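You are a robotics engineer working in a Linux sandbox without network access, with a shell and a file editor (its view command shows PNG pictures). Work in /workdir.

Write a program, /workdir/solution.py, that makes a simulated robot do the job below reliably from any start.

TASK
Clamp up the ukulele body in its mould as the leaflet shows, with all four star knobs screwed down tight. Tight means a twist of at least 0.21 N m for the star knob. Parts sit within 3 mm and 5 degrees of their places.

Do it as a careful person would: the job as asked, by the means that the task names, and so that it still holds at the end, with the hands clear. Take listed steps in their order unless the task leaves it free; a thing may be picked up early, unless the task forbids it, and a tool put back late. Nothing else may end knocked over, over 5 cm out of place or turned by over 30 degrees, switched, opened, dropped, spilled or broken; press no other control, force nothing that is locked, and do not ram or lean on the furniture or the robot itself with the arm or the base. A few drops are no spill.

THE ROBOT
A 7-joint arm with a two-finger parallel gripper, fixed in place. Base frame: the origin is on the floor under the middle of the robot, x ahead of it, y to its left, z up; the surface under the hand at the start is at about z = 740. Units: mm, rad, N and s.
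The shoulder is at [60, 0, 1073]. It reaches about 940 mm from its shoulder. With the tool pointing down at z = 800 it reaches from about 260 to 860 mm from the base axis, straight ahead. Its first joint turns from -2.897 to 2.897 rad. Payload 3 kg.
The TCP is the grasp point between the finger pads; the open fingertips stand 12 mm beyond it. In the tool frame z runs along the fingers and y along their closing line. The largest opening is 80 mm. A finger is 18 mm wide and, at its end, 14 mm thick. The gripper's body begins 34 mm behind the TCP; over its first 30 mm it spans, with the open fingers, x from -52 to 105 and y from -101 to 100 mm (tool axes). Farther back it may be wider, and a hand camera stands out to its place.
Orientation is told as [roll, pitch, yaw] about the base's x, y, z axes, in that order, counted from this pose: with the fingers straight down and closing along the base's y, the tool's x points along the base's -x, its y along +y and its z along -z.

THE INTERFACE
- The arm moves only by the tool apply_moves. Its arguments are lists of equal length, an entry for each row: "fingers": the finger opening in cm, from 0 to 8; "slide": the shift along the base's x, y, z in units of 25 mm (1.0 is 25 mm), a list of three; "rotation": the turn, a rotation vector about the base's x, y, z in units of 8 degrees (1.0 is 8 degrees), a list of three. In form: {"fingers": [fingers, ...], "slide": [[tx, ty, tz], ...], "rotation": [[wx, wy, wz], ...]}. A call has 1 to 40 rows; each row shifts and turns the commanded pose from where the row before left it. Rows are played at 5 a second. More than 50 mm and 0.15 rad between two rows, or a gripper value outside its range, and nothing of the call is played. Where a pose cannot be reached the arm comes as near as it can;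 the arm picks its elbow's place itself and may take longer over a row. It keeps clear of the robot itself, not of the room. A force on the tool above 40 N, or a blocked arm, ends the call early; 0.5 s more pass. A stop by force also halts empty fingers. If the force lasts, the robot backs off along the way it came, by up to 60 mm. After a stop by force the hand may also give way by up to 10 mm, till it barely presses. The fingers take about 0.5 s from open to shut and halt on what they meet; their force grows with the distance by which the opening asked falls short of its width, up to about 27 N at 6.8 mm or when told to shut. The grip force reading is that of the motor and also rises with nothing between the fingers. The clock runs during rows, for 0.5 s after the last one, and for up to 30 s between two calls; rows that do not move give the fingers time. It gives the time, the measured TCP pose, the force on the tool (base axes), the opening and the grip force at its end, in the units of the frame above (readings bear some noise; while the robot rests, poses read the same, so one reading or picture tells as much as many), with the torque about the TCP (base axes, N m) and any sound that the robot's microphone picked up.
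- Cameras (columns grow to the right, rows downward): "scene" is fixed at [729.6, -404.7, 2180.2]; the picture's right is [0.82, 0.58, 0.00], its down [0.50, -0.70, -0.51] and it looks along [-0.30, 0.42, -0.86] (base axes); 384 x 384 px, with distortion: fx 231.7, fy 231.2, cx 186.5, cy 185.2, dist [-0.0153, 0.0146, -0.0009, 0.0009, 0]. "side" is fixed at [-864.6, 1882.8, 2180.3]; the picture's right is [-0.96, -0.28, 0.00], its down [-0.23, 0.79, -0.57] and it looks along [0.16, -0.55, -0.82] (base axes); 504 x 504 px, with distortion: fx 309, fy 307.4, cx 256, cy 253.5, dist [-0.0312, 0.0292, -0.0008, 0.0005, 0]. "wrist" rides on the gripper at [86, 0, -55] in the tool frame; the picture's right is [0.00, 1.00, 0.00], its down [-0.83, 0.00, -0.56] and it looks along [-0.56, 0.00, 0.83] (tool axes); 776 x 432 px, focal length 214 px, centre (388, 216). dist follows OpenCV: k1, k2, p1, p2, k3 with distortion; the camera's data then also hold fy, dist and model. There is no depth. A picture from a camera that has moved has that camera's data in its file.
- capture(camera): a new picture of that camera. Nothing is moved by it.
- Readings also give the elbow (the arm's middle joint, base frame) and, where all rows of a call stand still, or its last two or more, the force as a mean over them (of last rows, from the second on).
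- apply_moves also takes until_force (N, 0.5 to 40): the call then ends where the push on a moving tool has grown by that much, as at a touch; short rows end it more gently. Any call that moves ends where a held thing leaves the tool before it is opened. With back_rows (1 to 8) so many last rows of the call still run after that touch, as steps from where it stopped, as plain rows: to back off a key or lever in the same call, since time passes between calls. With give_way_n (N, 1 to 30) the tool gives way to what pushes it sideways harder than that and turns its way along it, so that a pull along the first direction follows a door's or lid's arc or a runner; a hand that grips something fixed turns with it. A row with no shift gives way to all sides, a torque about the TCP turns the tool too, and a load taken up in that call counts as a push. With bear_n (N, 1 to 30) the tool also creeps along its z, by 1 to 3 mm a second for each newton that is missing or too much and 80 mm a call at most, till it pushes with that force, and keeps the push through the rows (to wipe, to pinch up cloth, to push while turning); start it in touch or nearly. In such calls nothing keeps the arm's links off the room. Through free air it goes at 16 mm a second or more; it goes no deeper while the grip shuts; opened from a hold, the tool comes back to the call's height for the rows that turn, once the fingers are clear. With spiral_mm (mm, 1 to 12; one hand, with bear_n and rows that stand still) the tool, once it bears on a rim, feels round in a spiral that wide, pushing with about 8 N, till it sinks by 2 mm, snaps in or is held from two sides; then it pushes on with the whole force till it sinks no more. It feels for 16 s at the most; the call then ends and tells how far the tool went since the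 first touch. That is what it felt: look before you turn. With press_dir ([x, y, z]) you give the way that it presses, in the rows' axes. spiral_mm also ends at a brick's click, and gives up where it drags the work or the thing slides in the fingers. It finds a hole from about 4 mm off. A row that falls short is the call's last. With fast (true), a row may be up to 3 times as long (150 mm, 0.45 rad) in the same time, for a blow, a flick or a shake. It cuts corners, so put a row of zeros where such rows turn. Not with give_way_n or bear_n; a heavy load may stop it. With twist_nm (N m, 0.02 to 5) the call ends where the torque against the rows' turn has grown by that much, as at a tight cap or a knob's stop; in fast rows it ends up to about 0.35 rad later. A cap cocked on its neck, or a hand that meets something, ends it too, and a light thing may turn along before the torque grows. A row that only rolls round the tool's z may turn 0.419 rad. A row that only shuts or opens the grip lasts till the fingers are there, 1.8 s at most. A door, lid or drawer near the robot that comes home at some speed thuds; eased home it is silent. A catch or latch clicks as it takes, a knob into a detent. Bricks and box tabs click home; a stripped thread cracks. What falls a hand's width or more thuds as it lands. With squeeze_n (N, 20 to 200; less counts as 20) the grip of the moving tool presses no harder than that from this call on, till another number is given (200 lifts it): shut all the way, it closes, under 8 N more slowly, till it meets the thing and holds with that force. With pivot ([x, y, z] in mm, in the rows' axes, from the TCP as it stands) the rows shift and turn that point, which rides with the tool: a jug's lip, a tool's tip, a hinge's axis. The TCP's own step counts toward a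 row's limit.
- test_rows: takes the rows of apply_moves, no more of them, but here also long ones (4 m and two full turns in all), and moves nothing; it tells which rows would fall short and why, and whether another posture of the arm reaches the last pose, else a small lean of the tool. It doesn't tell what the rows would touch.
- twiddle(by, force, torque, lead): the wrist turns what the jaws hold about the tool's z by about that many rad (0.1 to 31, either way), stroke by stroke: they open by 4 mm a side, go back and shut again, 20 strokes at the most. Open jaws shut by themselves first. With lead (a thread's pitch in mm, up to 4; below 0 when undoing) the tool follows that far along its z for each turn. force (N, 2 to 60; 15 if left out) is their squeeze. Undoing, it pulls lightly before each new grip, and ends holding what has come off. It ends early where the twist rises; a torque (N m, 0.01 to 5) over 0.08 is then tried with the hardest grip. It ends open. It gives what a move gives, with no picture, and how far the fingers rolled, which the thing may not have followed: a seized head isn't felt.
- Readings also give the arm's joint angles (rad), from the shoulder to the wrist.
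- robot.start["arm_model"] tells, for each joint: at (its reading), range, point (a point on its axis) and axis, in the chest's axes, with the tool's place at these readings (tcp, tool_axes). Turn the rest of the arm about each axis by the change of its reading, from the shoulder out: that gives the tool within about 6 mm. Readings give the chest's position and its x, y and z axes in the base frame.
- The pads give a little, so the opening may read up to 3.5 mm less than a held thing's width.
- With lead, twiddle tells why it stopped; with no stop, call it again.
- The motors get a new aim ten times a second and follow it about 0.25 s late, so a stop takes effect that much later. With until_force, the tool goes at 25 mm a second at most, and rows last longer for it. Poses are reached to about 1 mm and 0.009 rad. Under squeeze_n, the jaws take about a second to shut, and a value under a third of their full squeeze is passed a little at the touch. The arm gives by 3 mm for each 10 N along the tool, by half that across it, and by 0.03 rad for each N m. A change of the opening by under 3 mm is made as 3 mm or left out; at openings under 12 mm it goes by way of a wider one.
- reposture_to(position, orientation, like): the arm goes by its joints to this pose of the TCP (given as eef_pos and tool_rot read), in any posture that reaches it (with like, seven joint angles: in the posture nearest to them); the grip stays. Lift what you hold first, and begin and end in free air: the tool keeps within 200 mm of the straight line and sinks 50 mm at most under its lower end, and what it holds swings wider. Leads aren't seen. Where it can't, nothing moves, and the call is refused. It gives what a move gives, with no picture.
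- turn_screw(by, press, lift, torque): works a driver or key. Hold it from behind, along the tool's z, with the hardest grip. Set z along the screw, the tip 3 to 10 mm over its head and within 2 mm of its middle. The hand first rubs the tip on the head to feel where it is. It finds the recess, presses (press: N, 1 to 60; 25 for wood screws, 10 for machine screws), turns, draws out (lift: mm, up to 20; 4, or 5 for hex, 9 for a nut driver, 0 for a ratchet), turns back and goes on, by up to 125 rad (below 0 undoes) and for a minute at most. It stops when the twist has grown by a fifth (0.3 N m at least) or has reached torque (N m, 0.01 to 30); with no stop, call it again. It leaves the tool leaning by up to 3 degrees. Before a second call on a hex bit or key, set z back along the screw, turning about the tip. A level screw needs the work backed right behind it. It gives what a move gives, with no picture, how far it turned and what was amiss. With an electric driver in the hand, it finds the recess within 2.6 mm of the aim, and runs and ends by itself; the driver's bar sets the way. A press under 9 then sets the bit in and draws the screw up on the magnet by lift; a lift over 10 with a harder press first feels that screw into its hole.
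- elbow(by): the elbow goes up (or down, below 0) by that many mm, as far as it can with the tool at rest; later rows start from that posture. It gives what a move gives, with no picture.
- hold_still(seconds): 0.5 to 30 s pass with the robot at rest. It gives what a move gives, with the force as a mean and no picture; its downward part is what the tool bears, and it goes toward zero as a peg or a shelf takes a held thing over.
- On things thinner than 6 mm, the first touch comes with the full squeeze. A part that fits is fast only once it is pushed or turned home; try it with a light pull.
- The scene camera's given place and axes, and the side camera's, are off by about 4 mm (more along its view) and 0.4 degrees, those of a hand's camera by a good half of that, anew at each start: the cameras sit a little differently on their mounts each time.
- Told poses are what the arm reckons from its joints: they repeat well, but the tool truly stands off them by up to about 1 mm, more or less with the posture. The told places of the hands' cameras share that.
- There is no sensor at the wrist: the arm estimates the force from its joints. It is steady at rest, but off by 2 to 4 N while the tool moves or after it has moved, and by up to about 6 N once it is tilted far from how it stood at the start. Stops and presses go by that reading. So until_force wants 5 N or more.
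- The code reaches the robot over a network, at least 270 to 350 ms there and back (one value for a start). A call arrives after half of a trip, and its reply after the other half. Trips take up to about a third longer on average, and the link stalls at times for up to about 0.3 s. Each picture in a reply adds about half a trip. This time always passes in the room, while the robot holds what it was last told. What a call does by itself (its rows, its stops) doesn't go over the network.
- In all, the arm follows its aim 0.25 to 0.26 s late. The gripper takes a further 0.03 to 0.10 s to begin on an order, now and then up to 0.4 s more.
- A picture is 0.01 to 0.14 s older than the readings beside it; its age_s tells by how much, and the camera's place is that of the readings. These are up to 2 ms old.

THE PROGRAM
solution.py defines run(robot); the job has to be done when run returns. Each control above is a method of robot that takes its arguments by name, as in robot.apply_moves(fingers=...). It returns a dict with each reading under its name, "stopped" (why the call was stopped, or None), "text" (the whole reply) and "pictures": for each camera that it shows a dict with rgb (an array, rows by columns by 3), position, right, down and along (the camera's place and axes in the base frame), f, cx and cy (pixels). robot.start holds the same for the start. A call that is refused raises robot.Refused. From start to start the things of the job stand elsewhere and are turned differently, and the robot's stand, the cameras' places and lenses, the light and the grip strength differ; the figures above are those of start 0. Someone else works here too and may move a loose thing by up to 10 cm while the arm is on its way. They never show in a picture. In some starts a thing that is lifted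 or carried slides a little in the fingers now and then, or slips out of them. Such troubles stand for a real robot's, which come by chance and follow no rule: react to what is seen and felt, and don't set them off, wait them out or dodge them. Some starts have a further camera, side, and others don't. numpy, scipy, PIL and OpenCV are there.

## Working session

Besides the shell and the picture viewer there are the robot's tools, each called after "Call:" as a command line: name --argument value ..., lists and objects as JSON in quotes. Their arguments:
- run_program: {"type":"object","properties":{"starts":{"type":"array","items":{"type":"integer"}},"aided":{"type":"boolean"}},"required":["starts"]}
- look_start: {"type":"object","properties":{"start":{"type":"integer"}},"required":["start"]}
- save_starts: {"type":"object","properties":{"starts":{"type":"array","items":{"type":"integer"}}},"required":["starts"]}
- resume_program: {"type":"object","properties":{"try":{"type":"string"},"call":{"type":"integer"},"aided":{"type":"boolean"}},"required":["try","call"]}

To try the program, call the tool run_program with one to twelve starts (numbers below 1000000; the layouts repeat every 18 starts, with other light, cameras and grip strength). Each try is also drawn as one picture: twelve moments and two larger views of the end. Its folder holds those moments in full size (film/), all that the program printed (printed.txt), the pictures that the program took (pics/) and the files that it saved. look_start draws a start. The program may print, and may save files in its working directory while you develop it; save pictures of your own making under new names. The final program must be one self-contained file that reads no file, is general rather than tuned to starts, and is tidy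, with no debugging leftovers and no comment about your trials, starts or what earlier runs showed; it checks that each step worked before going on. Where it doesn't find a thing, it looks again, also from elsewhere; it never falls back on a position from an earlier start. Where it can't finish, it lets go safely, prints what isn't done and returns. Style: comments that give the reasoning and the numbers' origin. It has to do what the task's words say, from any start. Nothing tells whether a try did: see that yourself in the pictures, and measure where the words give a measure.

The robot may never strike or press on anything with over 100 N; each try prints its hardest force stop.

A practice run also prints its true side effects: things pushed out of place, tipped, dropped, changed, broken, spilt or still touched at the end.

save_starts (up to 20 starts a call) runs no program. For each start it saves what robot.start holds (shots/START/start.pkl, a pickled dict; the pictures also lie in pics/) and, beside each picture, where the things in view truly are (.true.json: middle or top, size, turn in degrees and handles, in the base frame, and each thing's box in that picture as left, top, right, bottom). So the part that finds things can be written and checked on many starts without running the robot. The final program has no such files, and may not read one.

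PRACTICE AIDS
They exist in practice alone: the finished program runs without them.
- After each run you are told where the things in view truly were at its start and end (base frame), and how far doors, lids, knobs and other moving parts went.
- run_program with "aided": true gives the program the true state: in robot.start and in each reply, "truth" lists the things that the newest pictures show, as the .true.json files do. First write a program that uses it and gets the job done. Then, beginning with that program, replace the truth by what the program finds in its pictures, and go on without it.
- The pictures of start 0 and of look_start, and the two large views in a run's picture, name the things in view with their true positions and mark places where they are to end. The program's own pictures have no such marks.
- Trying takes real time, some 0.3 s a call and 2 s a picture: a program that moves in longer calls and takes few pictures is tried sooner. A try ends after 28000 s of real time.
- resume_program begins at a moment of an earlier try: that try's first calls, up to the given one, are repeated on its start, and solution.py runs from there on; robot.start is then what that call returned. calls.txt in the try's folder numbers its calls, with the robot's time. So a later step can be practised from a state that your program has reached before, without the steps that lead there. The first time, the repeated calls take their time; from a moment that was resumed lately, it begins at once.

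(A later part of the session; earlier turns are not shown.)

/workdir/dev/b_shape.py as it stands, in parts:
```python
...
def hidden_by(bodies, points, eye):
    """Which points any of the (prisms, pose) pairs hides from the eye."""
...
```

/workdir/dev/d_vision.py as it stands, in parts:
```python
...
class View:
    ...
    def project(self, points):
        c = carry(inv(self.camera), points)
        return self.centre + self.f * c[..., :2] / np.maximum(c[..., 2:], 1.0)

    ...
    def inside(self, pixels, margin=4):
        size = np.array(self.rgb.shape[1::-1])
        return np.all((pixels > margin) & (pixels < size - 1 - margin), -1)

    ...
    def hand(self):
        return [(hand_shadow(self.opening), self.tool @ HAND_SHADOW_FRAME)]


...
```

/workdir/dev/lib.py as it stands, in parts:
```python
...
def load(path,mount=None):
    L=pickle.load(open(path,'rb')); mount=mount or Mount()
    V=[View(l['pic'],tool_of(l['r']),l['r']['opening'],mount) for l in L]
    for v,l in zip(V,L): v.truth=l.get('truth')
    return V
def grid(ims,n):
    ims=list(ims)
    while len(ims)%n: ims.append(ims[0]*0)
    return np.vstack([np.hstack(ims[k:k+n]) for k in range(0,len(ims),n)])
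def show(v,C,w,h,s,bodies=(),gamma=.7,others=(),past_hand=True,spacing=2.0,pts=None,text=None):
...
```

```bash
cd /workdir; ls dev; cat dev/build.sh; cat dev/a_head.py dev/b_shape.py
```

```text
a_head.py
b_shape.py
base0.py
build.sh
c_parts.py
d_vision.py
e_arm.py
fix0.pkl
lib.py
m1.py
m2.py
m3.py
m4.py
mlib.py
mould.pkl
tri.py
truth0.py
vis.py
x1.py
x2.py
#!/bin/bash
cd /workdir; cat dev/[a-w]_*.py "$@" > solution.py; python3 -m py_compile solution.py
import itertools

import cv2
import numpy as np
from scipy.interpolate import CubicSpline
from scipy.spatial.transform import Rotation

# ----------------------------------------------------------------------------
# Poses: 4 x 4 matrices, mm and rad
# ----------------------------------------------------------------------------
X, Y, Z = np.eye(3)
DOWN = np.diag([-1.0, 1.0, -1.0])       # the tool's axes when tool_rot reads zero
deg = np.radians


def unit(v):
    v = np.asarray(v, float)
    return v / np.maximum(np.linalg.norm(v, axis=-1, keepdims=True), 1e-12)


def rot(vector):
    return Rotation.from_rotvec(vector).as_matrix()


def rotvec(matrix):
    return Rotation.from_matrix(matrix).as_rotvec()


def pose(p=(0, 0, 0), R=None):
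    T = np.eye(4)
    T[:3, 3] = p
    if R is not None:
        T[:3, :3] = R
    return T


def flat(x, y, z, yaw=0.0):
    return pose((x, y, z), rot(Z * yaw))


def inv(T):
    return pose(-T[:3, :3].T @ T[:3, 3], T[:3, :3].T)


def carry(T, points):
    return np.asarray(points, float) @ T[:3, :3].T + T[:3, 3]


def shifted(T, by):
    return pose(T[:3, 3] + by, T[:3, :3])


def raised(T, by):
    return shifted(T, Z * by)


def nudged(T, step):
    """T after a shift step[:3] and a turn step[3:] about its own origin."""
    return pose(T[:3, 3] + step[:3], rot(step[3:]) @ T[:3, :3])


def gap(A, B):
    """The step that takes pose A to pose B."""
    return np.r_[B[:3, 3] - A[:3, 3], rotvec(B[:3, :3] @ A[:3, :3].T)]


def apart(A, B):
    """Distance and angle between two poses."""
    step = gap(A, B)
    return np.linalg.norm(step[:3]), np.linalg.norm(step[3:])


def yaw_of(T):
    return np.arctan2(T[1, 0], T[0, 0])


def wrap(angle):
    return (angle + np.pi) % (2 * np.pi) - np.pi


# ----------------------------------------------------------------------------
# Shapes: every thing is a stack of prisms
# ----------------------------------------------------------------------------
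def circle(x, y, diameter, n=16):
    a = np.arange(n) * 2 * np.pi / n
    return np.c_[x + diameter / 2 * np.cos(a), y + diameter / 2 * np.sin(a)]


def rectangle(x0, x1, y0, y1):
    return np.array([[x0, y0], [x1, y0], [x1, y1], [x0, y1]], float)


def anticlockwise(ring):
    ring = np.asarray(ring, float)
    nxt = np.roll(ring, -1, 0)
    return ring if np.sum(ring[:, 0] * nxt[:, 1] - ring[:, 1] * nxt[:, 0]) > 0 else ring[::-1]


class Prism:
    """An outline with holes, drawn up from z0 to z1. `lines` names the edges worth
    looking for in a picture: t(op), b(ottom), u(pright)."""

    def __init__(self, outline, z0, z1, holes=(), lines="tbu"):
        rings = [anticlockwise(outline)] + [anticlockwise(h)[::-1] for h in holes]
        self.z0, self.z1, self.lines = z0, z1, lines
        self.a = np.vstack(rings)
        self.d = np.vstack([np.roll(r, -1, 0) - r for r in rings])
        self.length = np.linalg.norm(self.d, axis=1)
        self.normal = unit(self.d[:, ::-1] * [1, -1])
        first = np.cumsum([0] + [len(r) for r in rings])
        self.before = np.concatenate([np.roll(np.arange(len(r)), 1) + k for r, k in zip(rings, first)])
        self.sharp = np.sum(self.normal * self.normal[self.before], 1) < np.cos(deg(50))
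        self.low, self.high = np.r_[self.a.min(0), z0], np.r_[self.a.max(0), z1]

    def along_outline(self, spacing):
        ends = np.cumsum(self.length)
        count = max(4, int(ends[-1] / spacing))
        s = (np.arange(count) + 0.5) * ends[-1] / count
        k = np.searchsorted(ends, s)
        return self.a[k] + self.d[k] * (1 - (ends[k] - s) / self.length[k])[:, None], k

    def edges(self, eye, spacing):
        """Points on the edges that face the eye, their directions, the way out of the
        body at each, and whether it lies on the contour (only one of its faces shows)."""
        facing = np.sum((eye[:2] - self.a) * self.normal, 1) > 0
        xy, k = self.along_outline(spacing)
        rows = [np.zeros((0, 10))]
        for letter, z, up in (("t", self.z1, 1), ("b", self.z0, -1)):
            if letter in self.lines:
                cap = (eye[2] - z) * up > 0
                one = np.ones(len(k))
                row = np.c_[xy, z * one, unit(self.d[k]), 0 * one, self.normal[k], up * one, facing[k] != cap]
                rows.append(row[facing[k] | cap])
        if "u" in self.lines:
            contour = facing != facing[self.before]
            count = max(2, int((self.z1 - self.z0) / spacing))
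            z = self.z0 + (np.arange(count) + 0.5) / count * (self.z1 - self.z0)
            for i in np.flatnonzero(contour | (facing & self.sharp)):
                out = unit(self.normal[i] + self.normal[self.before[i]])
                row = np.tile(np.r_[self.a[i], 0, Z, out, 0, contour[i]], (count, 1))
                row[:, 2] = z
                rows.append(row)
        return np.vstack(rows)

    def covers(self, xy):
        """Which points lie within the outline (even-odd rule)."""
        dy = xy[:, None, 1] - self.a[:, 1]
        across = (dy < 0) != (dy < self.d[:, 1])
        slope = self.d[:, 0] / np.where(self.d[:, 1] == 0, 1, self.d[:, 1])
        return np.sum(across & (xy[:, None, 0] < self.a[:, 0] + dy * slope), 1) % 2 == 1

    def hides(self, points, eye):
        """Which points the prism hides from the eye."""
        ray = eye - points
        ray[np.abs(ray) < 1e-9] = 1e-9
        t0, t1 = (self.low - points) / ray, (self.high - points) / ray
        enter, leave = np.minimum(t0, t1).max(1), np.maximum(t0, t1).min(1)
        hidden = np.zeros(len(points), bool)
        near = np.flatnonzero((leave > np.maximum(enter, 0)) & (enter < 1))
        if len(near):
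            p, r = points[near], ray[near]
            wx, wy = self.a[:, 0] - p[:, :1], self.a[:, 1] - p[:, 1:2]
            det = r[:, :1] * self.d[:, 1] - r[:, 1:2] * self.d[:, 0] + 1e-12
            t = (wx * self.d[:, 1] - wy * self.d[:, 0]) / det
            s = (wx * r[:, 1:2] - wy * r[:, :1]) / det
            z = p[:, 2:] + t * r[:, 2:]
            wall = (t > 0) & (t < 1) & (s >= 0) & (s <= 1) & (z > self.z0) & (z < self.z1)
            middle = (np.maximum(enter[near], 0) + np.minimum(leave[near], 1)) / 2
            hidden[near] = wall.any(1) | self.covers((p + r * middle[:, None])[:, :2])
        return hidden

    def distance(self, points):
        """Signed distance of points from the prism."""
        w = points[:, None, :2] - self.a
        s = np.clip(np.sum(w * self.d, 2) / self.length ** 2, 0, 1)
        side = np.sqrt(np.sum((w - s[..., None] * self.d) ** 2, 2).min(1))
        side[self.covers(points[:, :2])] *= -1
        end = np.maximum(self.z0 - points[:, 2], points[:, 2] - self.z1)
        return np.hypot(np.maximum(side, 0), np.maximum(end, 0)) + np.minimum(np.maximum(side, end), 0)


def box(x0, x1, y0, y1, z0, z1, **more):
    return Prism(rectangle(x0, x1, y0, y1), z0, z1, **more)


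def brick(dx, dy, dz, **more):
    return box(-dx / 2, dx / 2, -dy / 2, dy / 2, -dz / 2, dz / 2, **more)


def hidden_by(bodies, points, eye):
    """Which points any of the (prisms, pose) pairs hides from the eye."""
    hidden = np.zeros(len(points), bool)
    for prisms, T in bodies:
        back = inv(T)
        local, local_eye = carry(back, points), carry(back, eye)
        for prism in prisms:
            hidden |= prism.hides(local, local_eye)
    return hidden
```

```bash
cd /workdir; cat dev/c_parts.py dev/d_vision.py dev/e_arm.py
```

```text
# ----------------------------------------------------------------------------
# The kit, as measured from pictures. The mould's frame has its origin under the
# mould's middle at floor level, y towards TAIL and x towards the clamp bars.
# A part's own origin is its middle; sides and soundboard share the cavity's x, y.
# ----------------------------------------------------------------------------
BENCH, BOARD, FLOOR, RIM = 740.0, 752.7, 762.4, 798.2      # tops of bench, workboard, cavity floor, mould
PIN_TOP, RIM_PIN_TOP, STUD_TOP = 776.4, 823.0, 846.0
SIDE_TOP = FLOOR + 50
STUDS = [(x, y) for y in (56.0, -74.0) for x in (103.0, -103.0)]
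NECK_PIN, TAIL_PIN, WAIST_PINS, RIM_PINS = -100.1, 104.1, -26.4, 134.0
# Half of the cavity's outline, from neck to tail.
CAVITY_POINTS = [(0, -117.2), (19.9, -116.4), (39.6, -111.5), (52.9, -102.9), (60.3, -89.9), (62.2, -77),
                 (60.3, -61.2), (54.4, -44.3), (51.1, -25), (54.7, -8.3), (64.7, 8), (76.3, 26.8), (83.2, 44.6),
                 (84.7, 60), (81.9, 78), (72.3, 95.4), (57.3, 107.3), (39.8, 113.6), (20, 116.6), (0, 117.2)]
POCKETS = [(50.6, -80.0), (43.2, -8.0), (73.3, 55.0)]      # inner end (x) and middle (y) of each


def body_outline(outwards=0.0, n=48):
    """The cavity's outline moved outwards; points 0 to n are its +x half."""
    half = np.array(CAVITY_POINTS, float)
    loop = np.vstack([half, half[-2::-1] * [-1, 1]])
    t = np.r_[0, np.cumsum(np.linalg.norm(np.diff(loop, axis=0), axis=1))]
    spline, s = CubicSpline(t, loop, bc_type="periodic"), np.linspace(0, t[-1], 2 * n, endpoint=False)
    return spline(s) + outwards * unit(spline(s, 1))[:, ::-1] * [1, -1]


def mould_shape():
    cavity = body_outline()
    shape = [Prism(rectangle(-118, 118, -152, 152), BOARD, RIM, holes=[cavity], lines="t"),
             Prism(cavity, BOARD, FLOOR, lines="")]
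    shape += [Prism(circle(x, y, 6, 8), RIM, STUD_TOP, lines="u") for x, y in STUDS]
    shape += [Prism(circle(0, y, 6, 8), RIM, RIM_PIN_TOP, lines="") for y in (-RIM_PINS, RIM_PINS)]
    pins = [(0, NECK_PIN), (0, TAIL_PIN), (25, WAIST_PINS), (-25, WAIST_PINS)]
    return shape + [Prism(circle(x, y, 4, 8), FLOOR, PIN_TOP, lines="") for x, y in pins]


def side_shape(hand):
    """A bent side for the +x (hand 1) or -x (hand -1) half: 2.4 thick, 0.5 inside the cavity."""
    outer, inner = body_outline(-0.5)[:49], body_outline(-2.9)[:49]
    outer[[0, -1], 0] = inner[[0, -1], 0] = 0.5
    shape = [Prism(np.vstack([outer, inner[::-1]]) * [hand, 1], -25, 25)]
    for x, y in POCKETS:
        for y0, y1, top in ((y - 7.5, y - 4, 23.9), (y + 4, y + 7.5, 23.9), (y - 4, y + 4, 14.4)):
            wall = np.interp([y0, y1], inner[:, 1], inner[:, 0]) + 0.5
            outline = np.array([[x, y0], [wall[0], y0], [wall[1], y1], [x, y1]])
            shape.append(Prism(outline * [hand, 1], 8.2, top, lines="t" if top > 20 else ""))
    return shape


def soundboard_shape():
    half = body_outline(1.2)[:49]
    half = half[half[:, 0] > 15]
    half = np.vstack([[12, -145], [12, -118.1], half, [12, 118.1], [12, 145]])
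    holes = [circle(0, -44, 44, 28), circle(0, RIM_PINS, 6.6, 12), circle(0, -RIM_PINS, 6.6, 12)]
    return [Prism(np.vstack([half, half[::-1] * [-1, 1]]), -1.25, 1.25, holes=holes, lines="t")]


MOULD = mould_shape()
WORKBOARD = [box(-138, 232, -460, 460, BENCH, BOARD, lines="t")]
SOUNDBOARD = soundboard_shape()
BAR = [brick(234, 24, 16, holes=[circle(-103, 0, 7.8, 12), circle(103, 0, 7.8, 12)])]
WASHER = [Prism(circle(0, 0, 22, 24), -1.5, 1.5, holes=[circle(0, 0, 6.6, 12)])]

# The hand, in the tool's frame. Its shadow is drawn a little large, to mask it in pictures.
HAND_SHADOW_FRAME = pose(R=np.c_[Y, Z, X])


def hand_shadow(opening):
    finger = np.array([[-1, 13], [15.5, 13], [16, -6], [30, -26], [32, -60], [4, -60], [4, -28], [8, -22],
                       [6, -10], [-1, -10]]) + [opening / 2, 0]
    return [Prism(finger, -10.5, 10.5), Prism(finger * [-1, 1], -10.5, 10.5), box(-104, 104, -100, -34, -22, 22)]


# ----------------------------------------------------------------------------
# Seeing: shapes are fitted to the edges in the hand camera's pictures
# ----------------------------------------------------------------------------
class Mount:
    """What the camera's told pose lacks: true = told @ fix."""

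    def __init__(self):
        self.fix = np.eye(4)


class View:
    def __init__(self, picture, tool, opening, mount):
        self.rgb = np.asarray(picture["rgb"])
        image = self.rgb.astype(np.float32)
        # Brightness and grain differ between cameras: scale to one mean, smooth lightly.
        self.image = cv2.GaussianBlur(image * (110.0 / image.mean()), (0, 0), 0.6)
        u, _, vt = np.linalg.svd(np.c_[picture["right"], picture["down"], picture["along"]])
        self.told = pose(picture["position"], u @ vt)
        self.f, self.centre = picture["f"], np.array([picture["cx"], picture["cy"]])
        self.tool, self.opening, self.mount = tool, opening, mount

    @property
    def camera(self):
        return self.told @ self.mount.fix

    @property
    def eye(self):
        return self.camera[:3, 3]

    def project(self, points):
        c = carry(inv(self.camera), points)
        return self.centre + self.f * c[..., :2] / np.maximum(c[..., 2:], 1.0)

    def rays(self, pixels):
        xy = (np.asarray(pixels, float) - self.centre) / self.f
        return unit(np.concatenate([xy, np.ones_like(xy[..., :1])], -1)) @ self.camera[:3, :3].T

    def inside(self, pixels, margin=4):
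        size = np.array(self.rgb.shape[1::-1])
        return np.all((pixels > margin) & (pixels < size - 1 - margin), -1)

    def colours(self, pixels):
        uv = np.asarray(pixels, np.float32)
        flat_uv = uv.reshape(-1, 2)
        # remap takes maps of limited size, so the points are folded into rows.
        padded = np.zeros((len(flat_uv) // 1024 + 1, 1024, 2), np.float32)
        padded.reshape(-1, 2)[:len(flat_uv)] = flat_uv
        out = cv2.remap(self.image, padded, None, cv2.INTER_LINEAR, borderMode=cv2.BORDER_REPLICATE)
        return out.reshape(-1, 3)[:len(flat_uv)].reshape(uv.shape[:-1] + (3,))

    def hand(self):
        return [(hand_shadow(self.opening), self.tool @ HAND_SHADOW_FRAME)]


class Edges:
    """The visible edge points of a body in a view, with their normals in the picture."""

    def __init__(self, view, prisms, T, others=(), spacing=3.0, past_hand=True):
        eye = carry(inv(T), view.eye)
        parts = [prism.edges(eye, spacing) for prism in prisms]
        rows = np.vstack(parts)
        owner = np.repeat(np.arange(len(parts)), [len(p) for p in parts])
        keep = view.inside(view.project(carry(T, rows[:, :3])))
        rows, owner = rows[keep], owner[keep]
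        # Sight is tested from just outside the edge, so that its own faces don't hide it.
        probe = rows[:, :3] + 0.15 * rows[:, 6:9] + 0.5 * unit(eye - rows[:, :3])
        bodies = [(prisms, T)] + list(others) + (view.hand() if past_hand else [])
        keep = ~hidden_by(bodies, carry(T, probe), view.eye)
        rows, owner = rows[keep], owner[keep]
        points = carry(T, rows[:, :3])
        pixels = view.project(points)
        along = view.project(points + rows[:, 3:6] @ T[:3, :3].T) - pixels
        # An edge seen end on has no direction in the picture.
        keep = np.linalg.norm(along, axis=1) > 0.25 * view.f / np.linalg.norm(points - view.eye, axis=1)
        self.view, self.owner, self.rows = view, owner[keep], rows[keep]
        self.local, self.contour = rows[keep, :3], rows[keep, 9] > 0
        self.pixels, self.along = pixels[keep], unit(along[keep])
        normal = self.along[:, ::-1] * [1, -1]
        out = view.project(points[keep] + 0.3 * rows[keep, 6:9] @ T[:3, :3].T) - self.pixels
        self.normal = normal * np.where(np.sum(normal * out, 1) < 0, -1, 1)[:, None]

    def search(self, reach):
        """Finds the colour step nearest to each point, within `reach` pixels of it."""
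        s = np.arange(-reach - 1, reach + 1.01, 0.5)
        line = self.pixels[:, None] + s[:, None] * self.normal[:, None]
        profile = sum(self.view.colours(line + k * self.along[:, None]) for k in (-1.5, 0, 1.5)) / 3
        step = np.linalg.norm(profile[:, 2:] - profile[:, :-2], axis=2)
        left, mid, right = step[:, :-2], step[:, 1:-1], step[:, 2:]
        s = s[2:-2]
        # Beyond some 25 grey levels a stronger step is no likelier to be the right one.
        score = np.tanh(mid / 25) * np.exp(-0.5 * (s / (0.7 * reach)) ** 2) * (mid >= left) * (mid > right)
        k = score.argmax(1)
        i = np.arange(len(k))
        bend = np.minimum(left[i, k] - 2 * mid[i, k] + right[i, k], -1e-6)
        self.offset = s[k] + np.clip(0.25 * (left[i, k] - right[i, k]) / bend, -0.5, 0.5)
        self.strength = np.clip((mid[i, k] - 3) / 12, 0, 1) * (score[i, k] > 0)
        self.found = self.pixels + self.offset[:, None] * self.normal
        return self

    def misfit(self, T):
        """Pixels from each point, with the body at T, to its step; and how that changes
        per mm that the point moves in the room."""
        camera = self.view.camera
        points = carry(T, self.local)
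        c = carry(inv(camera), points)
        xy = c[:, :2] / c[:, 2:]
        error = np.sum((self.found - self.view.centre - self.view.f * xy) * self.normal, 1)
        slope = np.c_[self.normal, -np.sum(self.normal * xy, 1)] * self.view.f / c[:, 2:]
        return error, slope @ camera[:3, :3].T, points

    def weights(self, error, reach):
        return self.strength * np.clip(1 - (error / (0.6 + 0.8 * reach)) ** 2, 0, 1) ** 2

    def agreeing(self):
        return (np.abs(self.offset) < 1.0) & (self.strength > 0.15)


class Chain:
    """The arm's joints, from robot.start["arm_model"]."""

    def __init__(self, start):
        model = start["arm_model"]
        chest = pose(start["chest position"], np.array(start["chest axes"]).T)
        self.rest, self.range = np.array(model["at"]), np.array(model["range"])
        self.point = carry(chest, model["point"])
        self.axis = unit(model["axis"]) @ chest[:3, :3].T
        u, _, vt = np.linalg.svd(np.array(model["tool_axes"]).T)
        self.tool = chest @ pose(model["tcp"], u @ vt)
        self.cross = np.array([np.cross(np.eye(3), a) for a in self.axis])
        self.cross2 = self.cross @ self.cross
        self.shoulder = self.point[0]

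    def forward(self, q):
        """The tool's pose, and each joint's point and axis."""
        turn = (q - self.rest)[:, None, None]
        steps = np.eye(3) + np.sin(turn) * self.cross + (1 - np.cos(turn)) * self.cross2
        R, p = np.eye(3), np.zeros(3)
        points, axes = np.empty((7, 3)), np.empty((7, 3))
        for k in range(7):
            points[k], axes[k] = R @ self.point[k] + p, R @ self.axis[k]
            R = R @ steps[k]
            p = points[k] - R @ self.point[k]
        return pose(p, R) @ self.tool, points, axes
```

```bash
cd /workdir; cat dev/lib.py dev/mlib.py dev/truth0.py dev/x2.py dev/m1.py
```

```text
import glob,os,pickle,sys,json
_g=globals()
for _f in sorted(glob.glob('/workdir/dev/[a-w]_*.py')):
    exec(compile(open(_f).read(),_f,'exec'),_g)
np.set_printoptions(precision=2,suppress=True,linewidth=170)
def tool_of(r): return pose(r['eef_pos'],Rotation.from_euler('xyz',r['tool_rot']).as_matrix()@DOWN)
def load(path,mount=None):
    L=pickle.load(open(path,'rb')); mount=mount or Mount()
    V=[View(l['pic'],tool_of(l['r']),l['r']['opening'],mount) for l in L]
    for v,l in zip(V,L): v.truth=l.get('truth')
    return V
def grid(ims,n):
    ims=list(ims)
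    while len(ims)%n: ims.append(ims[0]*0)
    return np.vstack([np.hstack(ims[k:k+n]) for k in range(0,len(ims),n)])
def show(v,C,w,h,s,bodies=(),gamma=.7,others=(),past_hand=True,spacing=2.0,pts=None,text=None):
    c=v.project(np.array(C,float))
    M=np.array([[1/s,0,c[0]-w/2/s],[0,1/s,c[1]-h/2/s]])
    im=cv2.warpAffine(np.ascontiguousarray(v.rgb[:,:,::-1]),M,(w,h),flags=cv2.INTER_CUBIC|cv2.WARP_INVERSE_MAP)
    im=(255*(im/255.)**gamma).astype(np.uint8)
    def dot(p,col):
        q=(p-c)*s+[w/2,h/2]
        if np.all(np.abs(q)<1e4): cv2.circle(im,tuple(int(x) for x in np.round(q*16)),16,col,-1,cv2.LINE_AA,4)
    for k,(b,T) in enumerate(bodies):
        e=Edges(v,b,T,list(others)+[x for j,x in enumerate(bodies) if j!=k],spacing,past_hand)
        for p in e.pixels: dot(p,(0,255,0))
    if pts is not None:
        for p in v.project(pts): dot(p,(255,0,255))
    if text: cv2.putText(im,str(text),(3,14),0,.5,(0,255,255),1,cv2.LINE_AA)
    return im
exec(open('/workdir/dev/lib.py').read())
def refit(views,build,th,T,sig=None,reaches=(4,3,2,1.5,1.5),others=(),spacing=2.0,free_view=0):
    """fit the dict th of shape parameters"""
    names=list(th); x=np.array([th[k] for k in names],float); x0=x.copy()
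    sg=np.array([(sig or {}).get(k,5.0) for k in names])
    for reach in reaches:
        P=build(dict(zip(names,x)))
        Ps=[build(dict(zip(names,x+0.05*np.eye(len(x))[j]))) for j in range(len(x))]
        Js,rs,ws=[],[],[]
        for v in views:
            e=Edges(v,P,T,others,spacing)
            if len(e.local)<3: continue
            e.search(reach); err,sl,_=e.misfit(T); sl=sl@T[:3,:3]
            J=np.zeros((len(err),len(x)))
            for o,p in enumerate(P):
                m=np.flatnonzero(e.owner==o)
                if not len(m): continue
                w=e.local[m,None,:2]-p.a; s=np.clip(np.sum(w*p.d,2)/p.length**2,0,1)
                k=np.sum((w-s[...,None]*p.d)**2,2).argmin(1); s=s[np.arange(len(m)),k]; zf=(e.local[m,2]-p.z0)/(p.z1-p.z0)
                for j,Q in enumerate(Ps):
                    q=Q[o]; new=np.c_[q.a[k]+q.d[k]*s[:,None],q.z0+zf*(q.z1-q.z0)]
                    J[m,j]=np.sum((new-e.local[m])*sl[m],1)/0.05
            Js.append(J);rs.append(err);ws.append(e.weights(err,reach))
        J,r,w=np.vstack(Js),np.concatenate(rs),np.concatenate(ws)
        H=J.T@(J*w[:,None])+np.diag(1/sg**2); x=x+np.linalg.solve(H,J.T@(w*r)-(x-x0)/sg**2)
    sd=np.sqrt(np.diag(np.linalg.inv(H)))*.5
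    print('rms',np.sqrt(np.sum(w*r*r)/w.sum()).round(2),'w',w.mean().round(2),' '.join(f'{k}={v:.2f}'+(f'(±{s:.1f})' if s>.15 else '') for k,v,s in zip(names,x,sd)))
    return dict(zip(names,x))
def half_curve(ctrl,n=60):
    """closed symmetric spline through half-outline points (x>=0) from neck to tail"""
    c=np.array(ctrl,float); full=np.vstack([c,(c[-2:0:-1]*[-1,1]),c[:1]])
    t=np.r_[0,np.cumsum(np.linalg.norm(np.diff(full,axis=0),axis=1))]
    sp=CubicSpline(t,full,bc_type='periodic'); s=np.linspace(0,t[-1],2*n,endpoint=False)
    return sp(s),unit(sp(s,1))[:,::-1]*[1,-1]
import json,glob,numpy as np,pickle
def things(i):
    seen={}
    for f in glob.glob(f'/workdir/shots/{i}/pics/*.true.json'):
        for t in json.load(open(f))['things']:
            seen[(t['name'],tuple(t['centre']))]=t
    return list(seen.values())
def frame(i):
    T=things(i); sb=[t for t in T if t['name']=='soundboard'][0]
    a=np.radians(sb['yaw']); c,s=np.cos(a),np.sin(a); R=np.array([[c,-s],[s,c]])
    return np.array(sb['centre'][:2])-R@[32,268],a,R
if __name__=='__main__':
  for j in range(18):
    o,a,R=frame(j); o2,_,_=frame(j+18)
    print(j,o.round(),round(np.degrees(a)),'same' if np.allclose(o,o2) else o2.round())
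    for i in (j,j+18):
        print('    ',' | '.join(f"{t['name'].split()[0][:4] if 'knob' not in t['name'] else 'K'} {'%d,%d,%d'%(*(R.T@(np.array(t['centre'][:2])-o)),t['centre'][2])} y{(t['yaw']-np.degrees(a)+180)%360-180:.0f} t{t['tilt']}" for t in sorted(things(i),key=lambda t:(t['name'].replace('star','z'),t['centre'])) if t['name'] in('neck block','tail block','waist spreader','star knob','mould leaflet')))
import pickle
def tool_of(r): return pose(r['eef_pos'],Rotation.from_euler('xyz',r['tool_rot']).as_matrix()@DOWN)
CAM=np.array([85.4,0,-55.4])
def run(robot):
    aim=tool_of(robot.start); log=[]; last=robot.start
    sb=[t for t in robot.start['truth'] if t['name']=='soundboard']
    if sb: a=deg(sb[0]['yaw']); M=flat(*sb[0]['centre'][:2],0,a)@flat(-32,-268,0)
    log.append(dict(r={k:v for k,v in last.items() if k!='pictures'},pic=last['pictures']['wrist'],truth=last['truth']))
    ch=Chain(robot.start)
    def go(B):
        nonlocal aim,last
        aim=tool_of(last)
        g=gap(aim,B); n=int(max(1,np.ceil(np.linalg.norm(g[:3])/40),np.ceil(np.linalg.norm(g[3:])/.14)))
        last=robot.apply_moves(fingers=[8]*n,slide=[list(g[:3]/n/25)]*n,rotation=[list(g[3:]/n/deg(8))]*n)
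    def view(c,yaw=0,pitch=0.4):
        R=M[:3,:3]@rot(Z*yaw)@rot(Y*pitch)@DOWN
        B=pose(carry(M,c)-R@CAM,R); go(B)
        q=robot.capture(camera='wrist')
        log.append(dict(r={k:v for k,v in last.items() if k!='pictures'},pic=q['pictures']['wrist'],truth=q.get('truth'),M=M))
    view([-40,0,1130],0,0.3); view([-40,0,1000],0,0.3); view([0,-100,1000],1.4,0.3); view([0,100,1000],-0.9,0.3)
    view([20,150,1000],0,0); view([20,-150,1000],0,0)
    view([0,-280,1020],0,0.3); view([70,-280,960],0,0.1); view([70,-400,960],0,0.1);view([70,-180,930],-.3,0.0)
    view([0,0,1050],0,0.3)
    view([-60,330,1020],0.8,0.3); view([60,330,1000],1.2,0.2); view([-60,400,960],1.2,0.3)
    pickle.dump(log,open('scan.pkl','wb'))
exec(open('/workdir/dev/lib.py').read())
V=load('runs/004_start0/scan.pkl'); mount=V[0].mount
T=flat(428,20,0); top=799.; dx,dy=118.,152.
use=[2,3,4,10,11,12,18,19,20,21,22,23,24,25]
mount.fix=pose((0,-2.8,4.1))
def model(): return [box(-dx,dx,-dy,dy,753,top,lines='tu')]
for reach in (8,6,4,3,2,2,1.5,1.5):
    E=[Edges(V[k],model(),T).search(reach) for k in use]
    Js,rs,ws=[],[],[]
    for e in E:
        err,sl,P=e.misfit(T); cam=e.view.camera; R=cam[:3,:3]
        J=np.c_[sl,np.cross(P-T[:3,3]-Z*top,sl),-sl@R,-np.cross(P-cam[:3,3],sl)@R,sl[:,0]*np.sign(e.local[:,0]),sl[:,1]*np.sign(e.local[:,1])]
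        Js.append(J);rs.append(err);ws.append(e.weights(err,reach))
    J,r,w=np.vstack(Js),np.concatenate(rs),np.concatenate(ws)
    pr=np.r_[[1e-4]*3,1e8,1e8,1,[.01]*3,[100]*3,1e4,1e4]
    H=J.T@(J*w[:,None])+np.diag(pr); s=np.linalg.solve(H,J.T@(w*r))
    T=flat(T[0,3]+s[0],T[1,3]+s[1],0,yaw_of(T)+s[5]); top+=s[2]; mount.fix=mount.fix@pose(s[6:9],rot(s[9:12]))
    print(reach,T[:2,3],np.degrees(yaw_of(T)).round(2),round(top,2),mount.fix[:3,3],np.degrees(rotvec(mount.fix[:3,:3])),np.sqrt(np.sum(w*r*r)/w.sum()).round(3),w.mean().round(2))
print(np.sqrt(np.diag(np.linalg.inv(H))))
print(inv(V[3].tool)@V[3].camera)
pickle.dump(mount.fix,open('dev/fix0.pkl','wb'))
```

View /workdir/start0/pics/000_wrist.png

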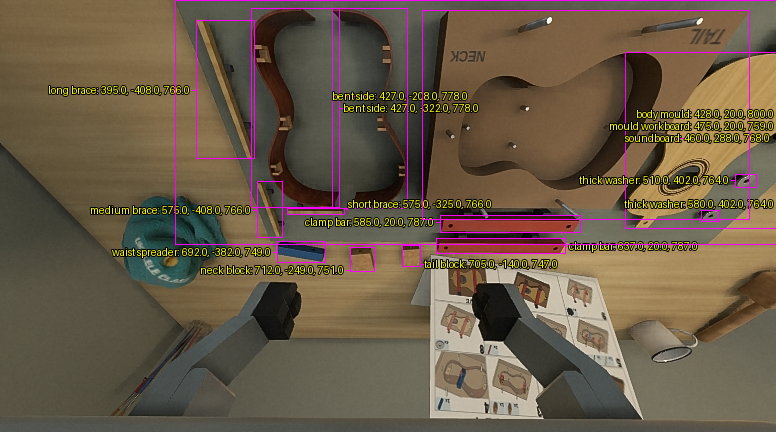

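```bash
cd /workdir; python3 dev/truth0.py | cut -c1-330 | awk 'NR%3!=0'; ls runs v | head -80
```

```text
0 [428.  20.] 0 same
     neck 284,-269,751 y-167 t90 | tail 277,-160,747 y-85 t90 | wais 264,-402,749 y-101 t90
1 [324. 352.] 45 same
     neck 220,-186,778 y176 t0 | tail 264,-330,747 y-109 t90 | wais 183,-280,765 y-13 t0 | K -87,482,753 y11 t90 | K 53,472,752 y84 t18 | K 153,450,762 y-62 t0 | K 217,446,762 y13 t0
2 [430. 317.] 45 same
     neck 181,-228,778 y-146 t0 | tail 266,-298,765 y101 t0 | wais 261,-378,749 y-14 t90 | K -40,474,749 y-4 t0 | K -99,386,762 y113 t0 | K -5,422,762 y15 t0 | K 135,424,762 y-177 t0
3 [428.  70.] 0 same
     neck 191,-242,778 y18 t0 | tail 279,-251,747 y43 t90 | wais 228,-348,765 y-34 t0 | K -151,305,752 y76 t54
4 [578.  20.] 0 same
     neck 261,-278,765 y-161 t0 | tail 253,-349,765 y160 t0 | wais 198,-315,765 y11 t0 | K -72,430,762 y-84 t0 | K 251,422,752 y-128 t54
5 [359. 317.] 45 same
     neck 222,-185,778 y97 t0 | tail 268,-367,747 y81 t90 | wais 259,-292,760 y114 t10 | K -91,482,753 y-2 t90 | K -23,432,762 y-90 t0
6 [430. 388.] 45 same
     neck 227,-177,778 y10 t0 | tail 246,-313,765 y175 t0 | wais 203,-282,765 y-16 t0 | K -73,478,749 y156 t0
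7 [324. 352.] 45 same
     neck 271,-293,751 y-161 t90 | tail 279,-341,747 y-170 t90 | wais 192,-345,765 y0 t0 | K -77,441,762 y-55 t0 | K -23,432,762 y-90 t0 | K 28,453,762 y-107 t0 | K 171,436,762 y-25 t0
8 [428.  70.] 0 same
     neck 192,-225,778 y-72 t0 | tail 227,-160,778 y-61 t0 | wais 265,-420,760 y120 t10 | K -52,508,749 y-120 t180 | K 223,401,762 y105 t0
9 [395. 352.] 45 same
     neck 258,-253,765 y119 t0 | tail 198,-225,778 y-109 t0 | wais 268,-344,749 y-136 t90 | K -139,498,749 y-154 t180 | K -70,479,749 y167 t0 | K -9,432,762 y166 t0 | K 198,456,762 y59 t0
10 [324. 352.] 45 same
     neck 205,-379,778 y49 t0 | tail 273,-207,759 y65 t90 | wais 261,-261,749 y142 t90 | K -98,402,762 y100 t0 | K -4,428,762 y164 t0 | K 56,472,752 y-2 t55 | K 143,451,762 y164 t0
11 [395. 352.] 45 same
     neck 287,-228,764 y99 t90 | tail 215,-371,778 y-53 t0 | wais 225,-166,765 y-165 t0 | K -134,415,762 y3 t0 | K -88,424,762 y-14 t0 | K 30,488,753 y-2 t90 | K 70,524,749 y172 t0
12 [428. -30.] 0 same
     neck 162,-264,778 y-102 t0 | tail 252,-398,765 y-90 t0 | wais 230,-310,765 y27 t0 | K -80,441,762 y-100 t0 | K 31,422,762 y-88 t0
13 [628.  20.] 0 same
     neck 157,-246,778 y-68 t0 | tail 222,-148,778 y120 t0 | wais 266,-320,749 y-99 t90 | K -154,458,755 y-112 t90 | K -139,481,749 y-85 t0
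14 [528.  70.] 0 same
     neck 152,-185,778 y-67 t0 | tail 272,-312,747 y174 t90 | wais 192,-345,765 y0 t0 | K -118,476,749 y-141 t0
15 [395. 352.] 45 same
     neck 261,-268,765 y-158 t0 | tail 227,-190,778 y53 t0 | wais 217,-360,765 y149 t0 | K -132,428,762 y-109 t0
16 [478.  70.] 0 same
     neck 159,-203,778 y67 t0 | tail 254,-395,765 y101 t0 | wais 229,-192,765 y155 t0 | K -131,389,762 y61 t0
17 [478. 120.] 0 same
     neck 263,-381,765 y-102 t0 | tail 263,-274,765 y143 t0 | wais 180,-205,765 y-177 t0 | K -5,471,753 y-12 t90
runs:
002_start0
003_start0
004_start0
005_start0
006_start0
008_start0
009_start13
009_start4
009_start7
010_start0
010_start1
010_start10
010_start11
010_start12
010_start14
010_start2
010_start3
010_start5
010_start6
010_start8
010_start9
011_start15
011_start16
011_start17

v:
a.png
b.png
w0.png
w1.png
w2.png
```

```bash
cd /workdir; cat > dev/m5.py <<'E'
exec(open('/workdir/dev/lib.py').read())
V=load('runs/004_start0/scan.pkl'); V[0].mount.fix=pickle.load(open('dev/fix0.pkl','rb'))
seen={}
for k,v in enumerate(V):
    for t in v.truth or []:
        if t['name'] in('neck block','tail block','waist spreader','star knob'):
            seen[(t['name'],tuple(t['centre']))]=t
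for t in seen.values(): print(t)
ims=[]
for (n,c),t in seen.items():
    d=[(np.linalg.norm(v.eye-c),k) for k,v in enumerate(V) if v.inside(v.project(np.array(c,float)),30) and not hidden_by(v.hand(),np.array([c],float),v.eye)[0]]
    d.sort()
    for dd,k in d[:2]:
        ims.append(show(V[k],c,300,240,dd/214*(2.6 if 'spr' in n else 4.0 if 'block' in n else 6),text=f'{n} v{k} {dd:.0f}',gamma=.5 if 'knob' in n else .8))
cv2.imwrite('v/a.png',grid(ims,4))
E
python3 dev/m5.py
```

```text
{'name': 'neck block', 'centre': [712.0, -249.0, 751.0], 'size': [22.0, 44.0, 49.0], 'yaw': -167.0, 'tilt': 90, 'foot_top_z': [740.0, 762.0]}
{'name': 'tail block', 'centre': [705.0, -140.0, 747.0], 'size': [14.0, 36.0, 49.0], 'yaw': -85.0, 'tilt': 90, 'foot_top_z': [740.0, 754.0]}
{'name': 'waist spreader', 'centre': [692.0, -382.0, 749.0], 'size': [19.0, 96.0, 24.0], 'yaw': -101.0, 'tilt': 90, 'foot_top_z': [740.0, 759.0]}
{'name': 'star knob', 'centre': [292.0, 440.0, 762.0], 'size': [30.0, 26.0, 19.0], 'yaw': 130.0, 'tilt': 0, 'foot_top_z': [753.0, 772.0]}
{'name': 'star knob', 'centre': [357.0, 494.0, 752.0], 'size': [30.0, 26.0, 19.0], 'yaw': -86.0, 'tilt': 43, 'foot_top_z': [733.0, 772.0]}
```

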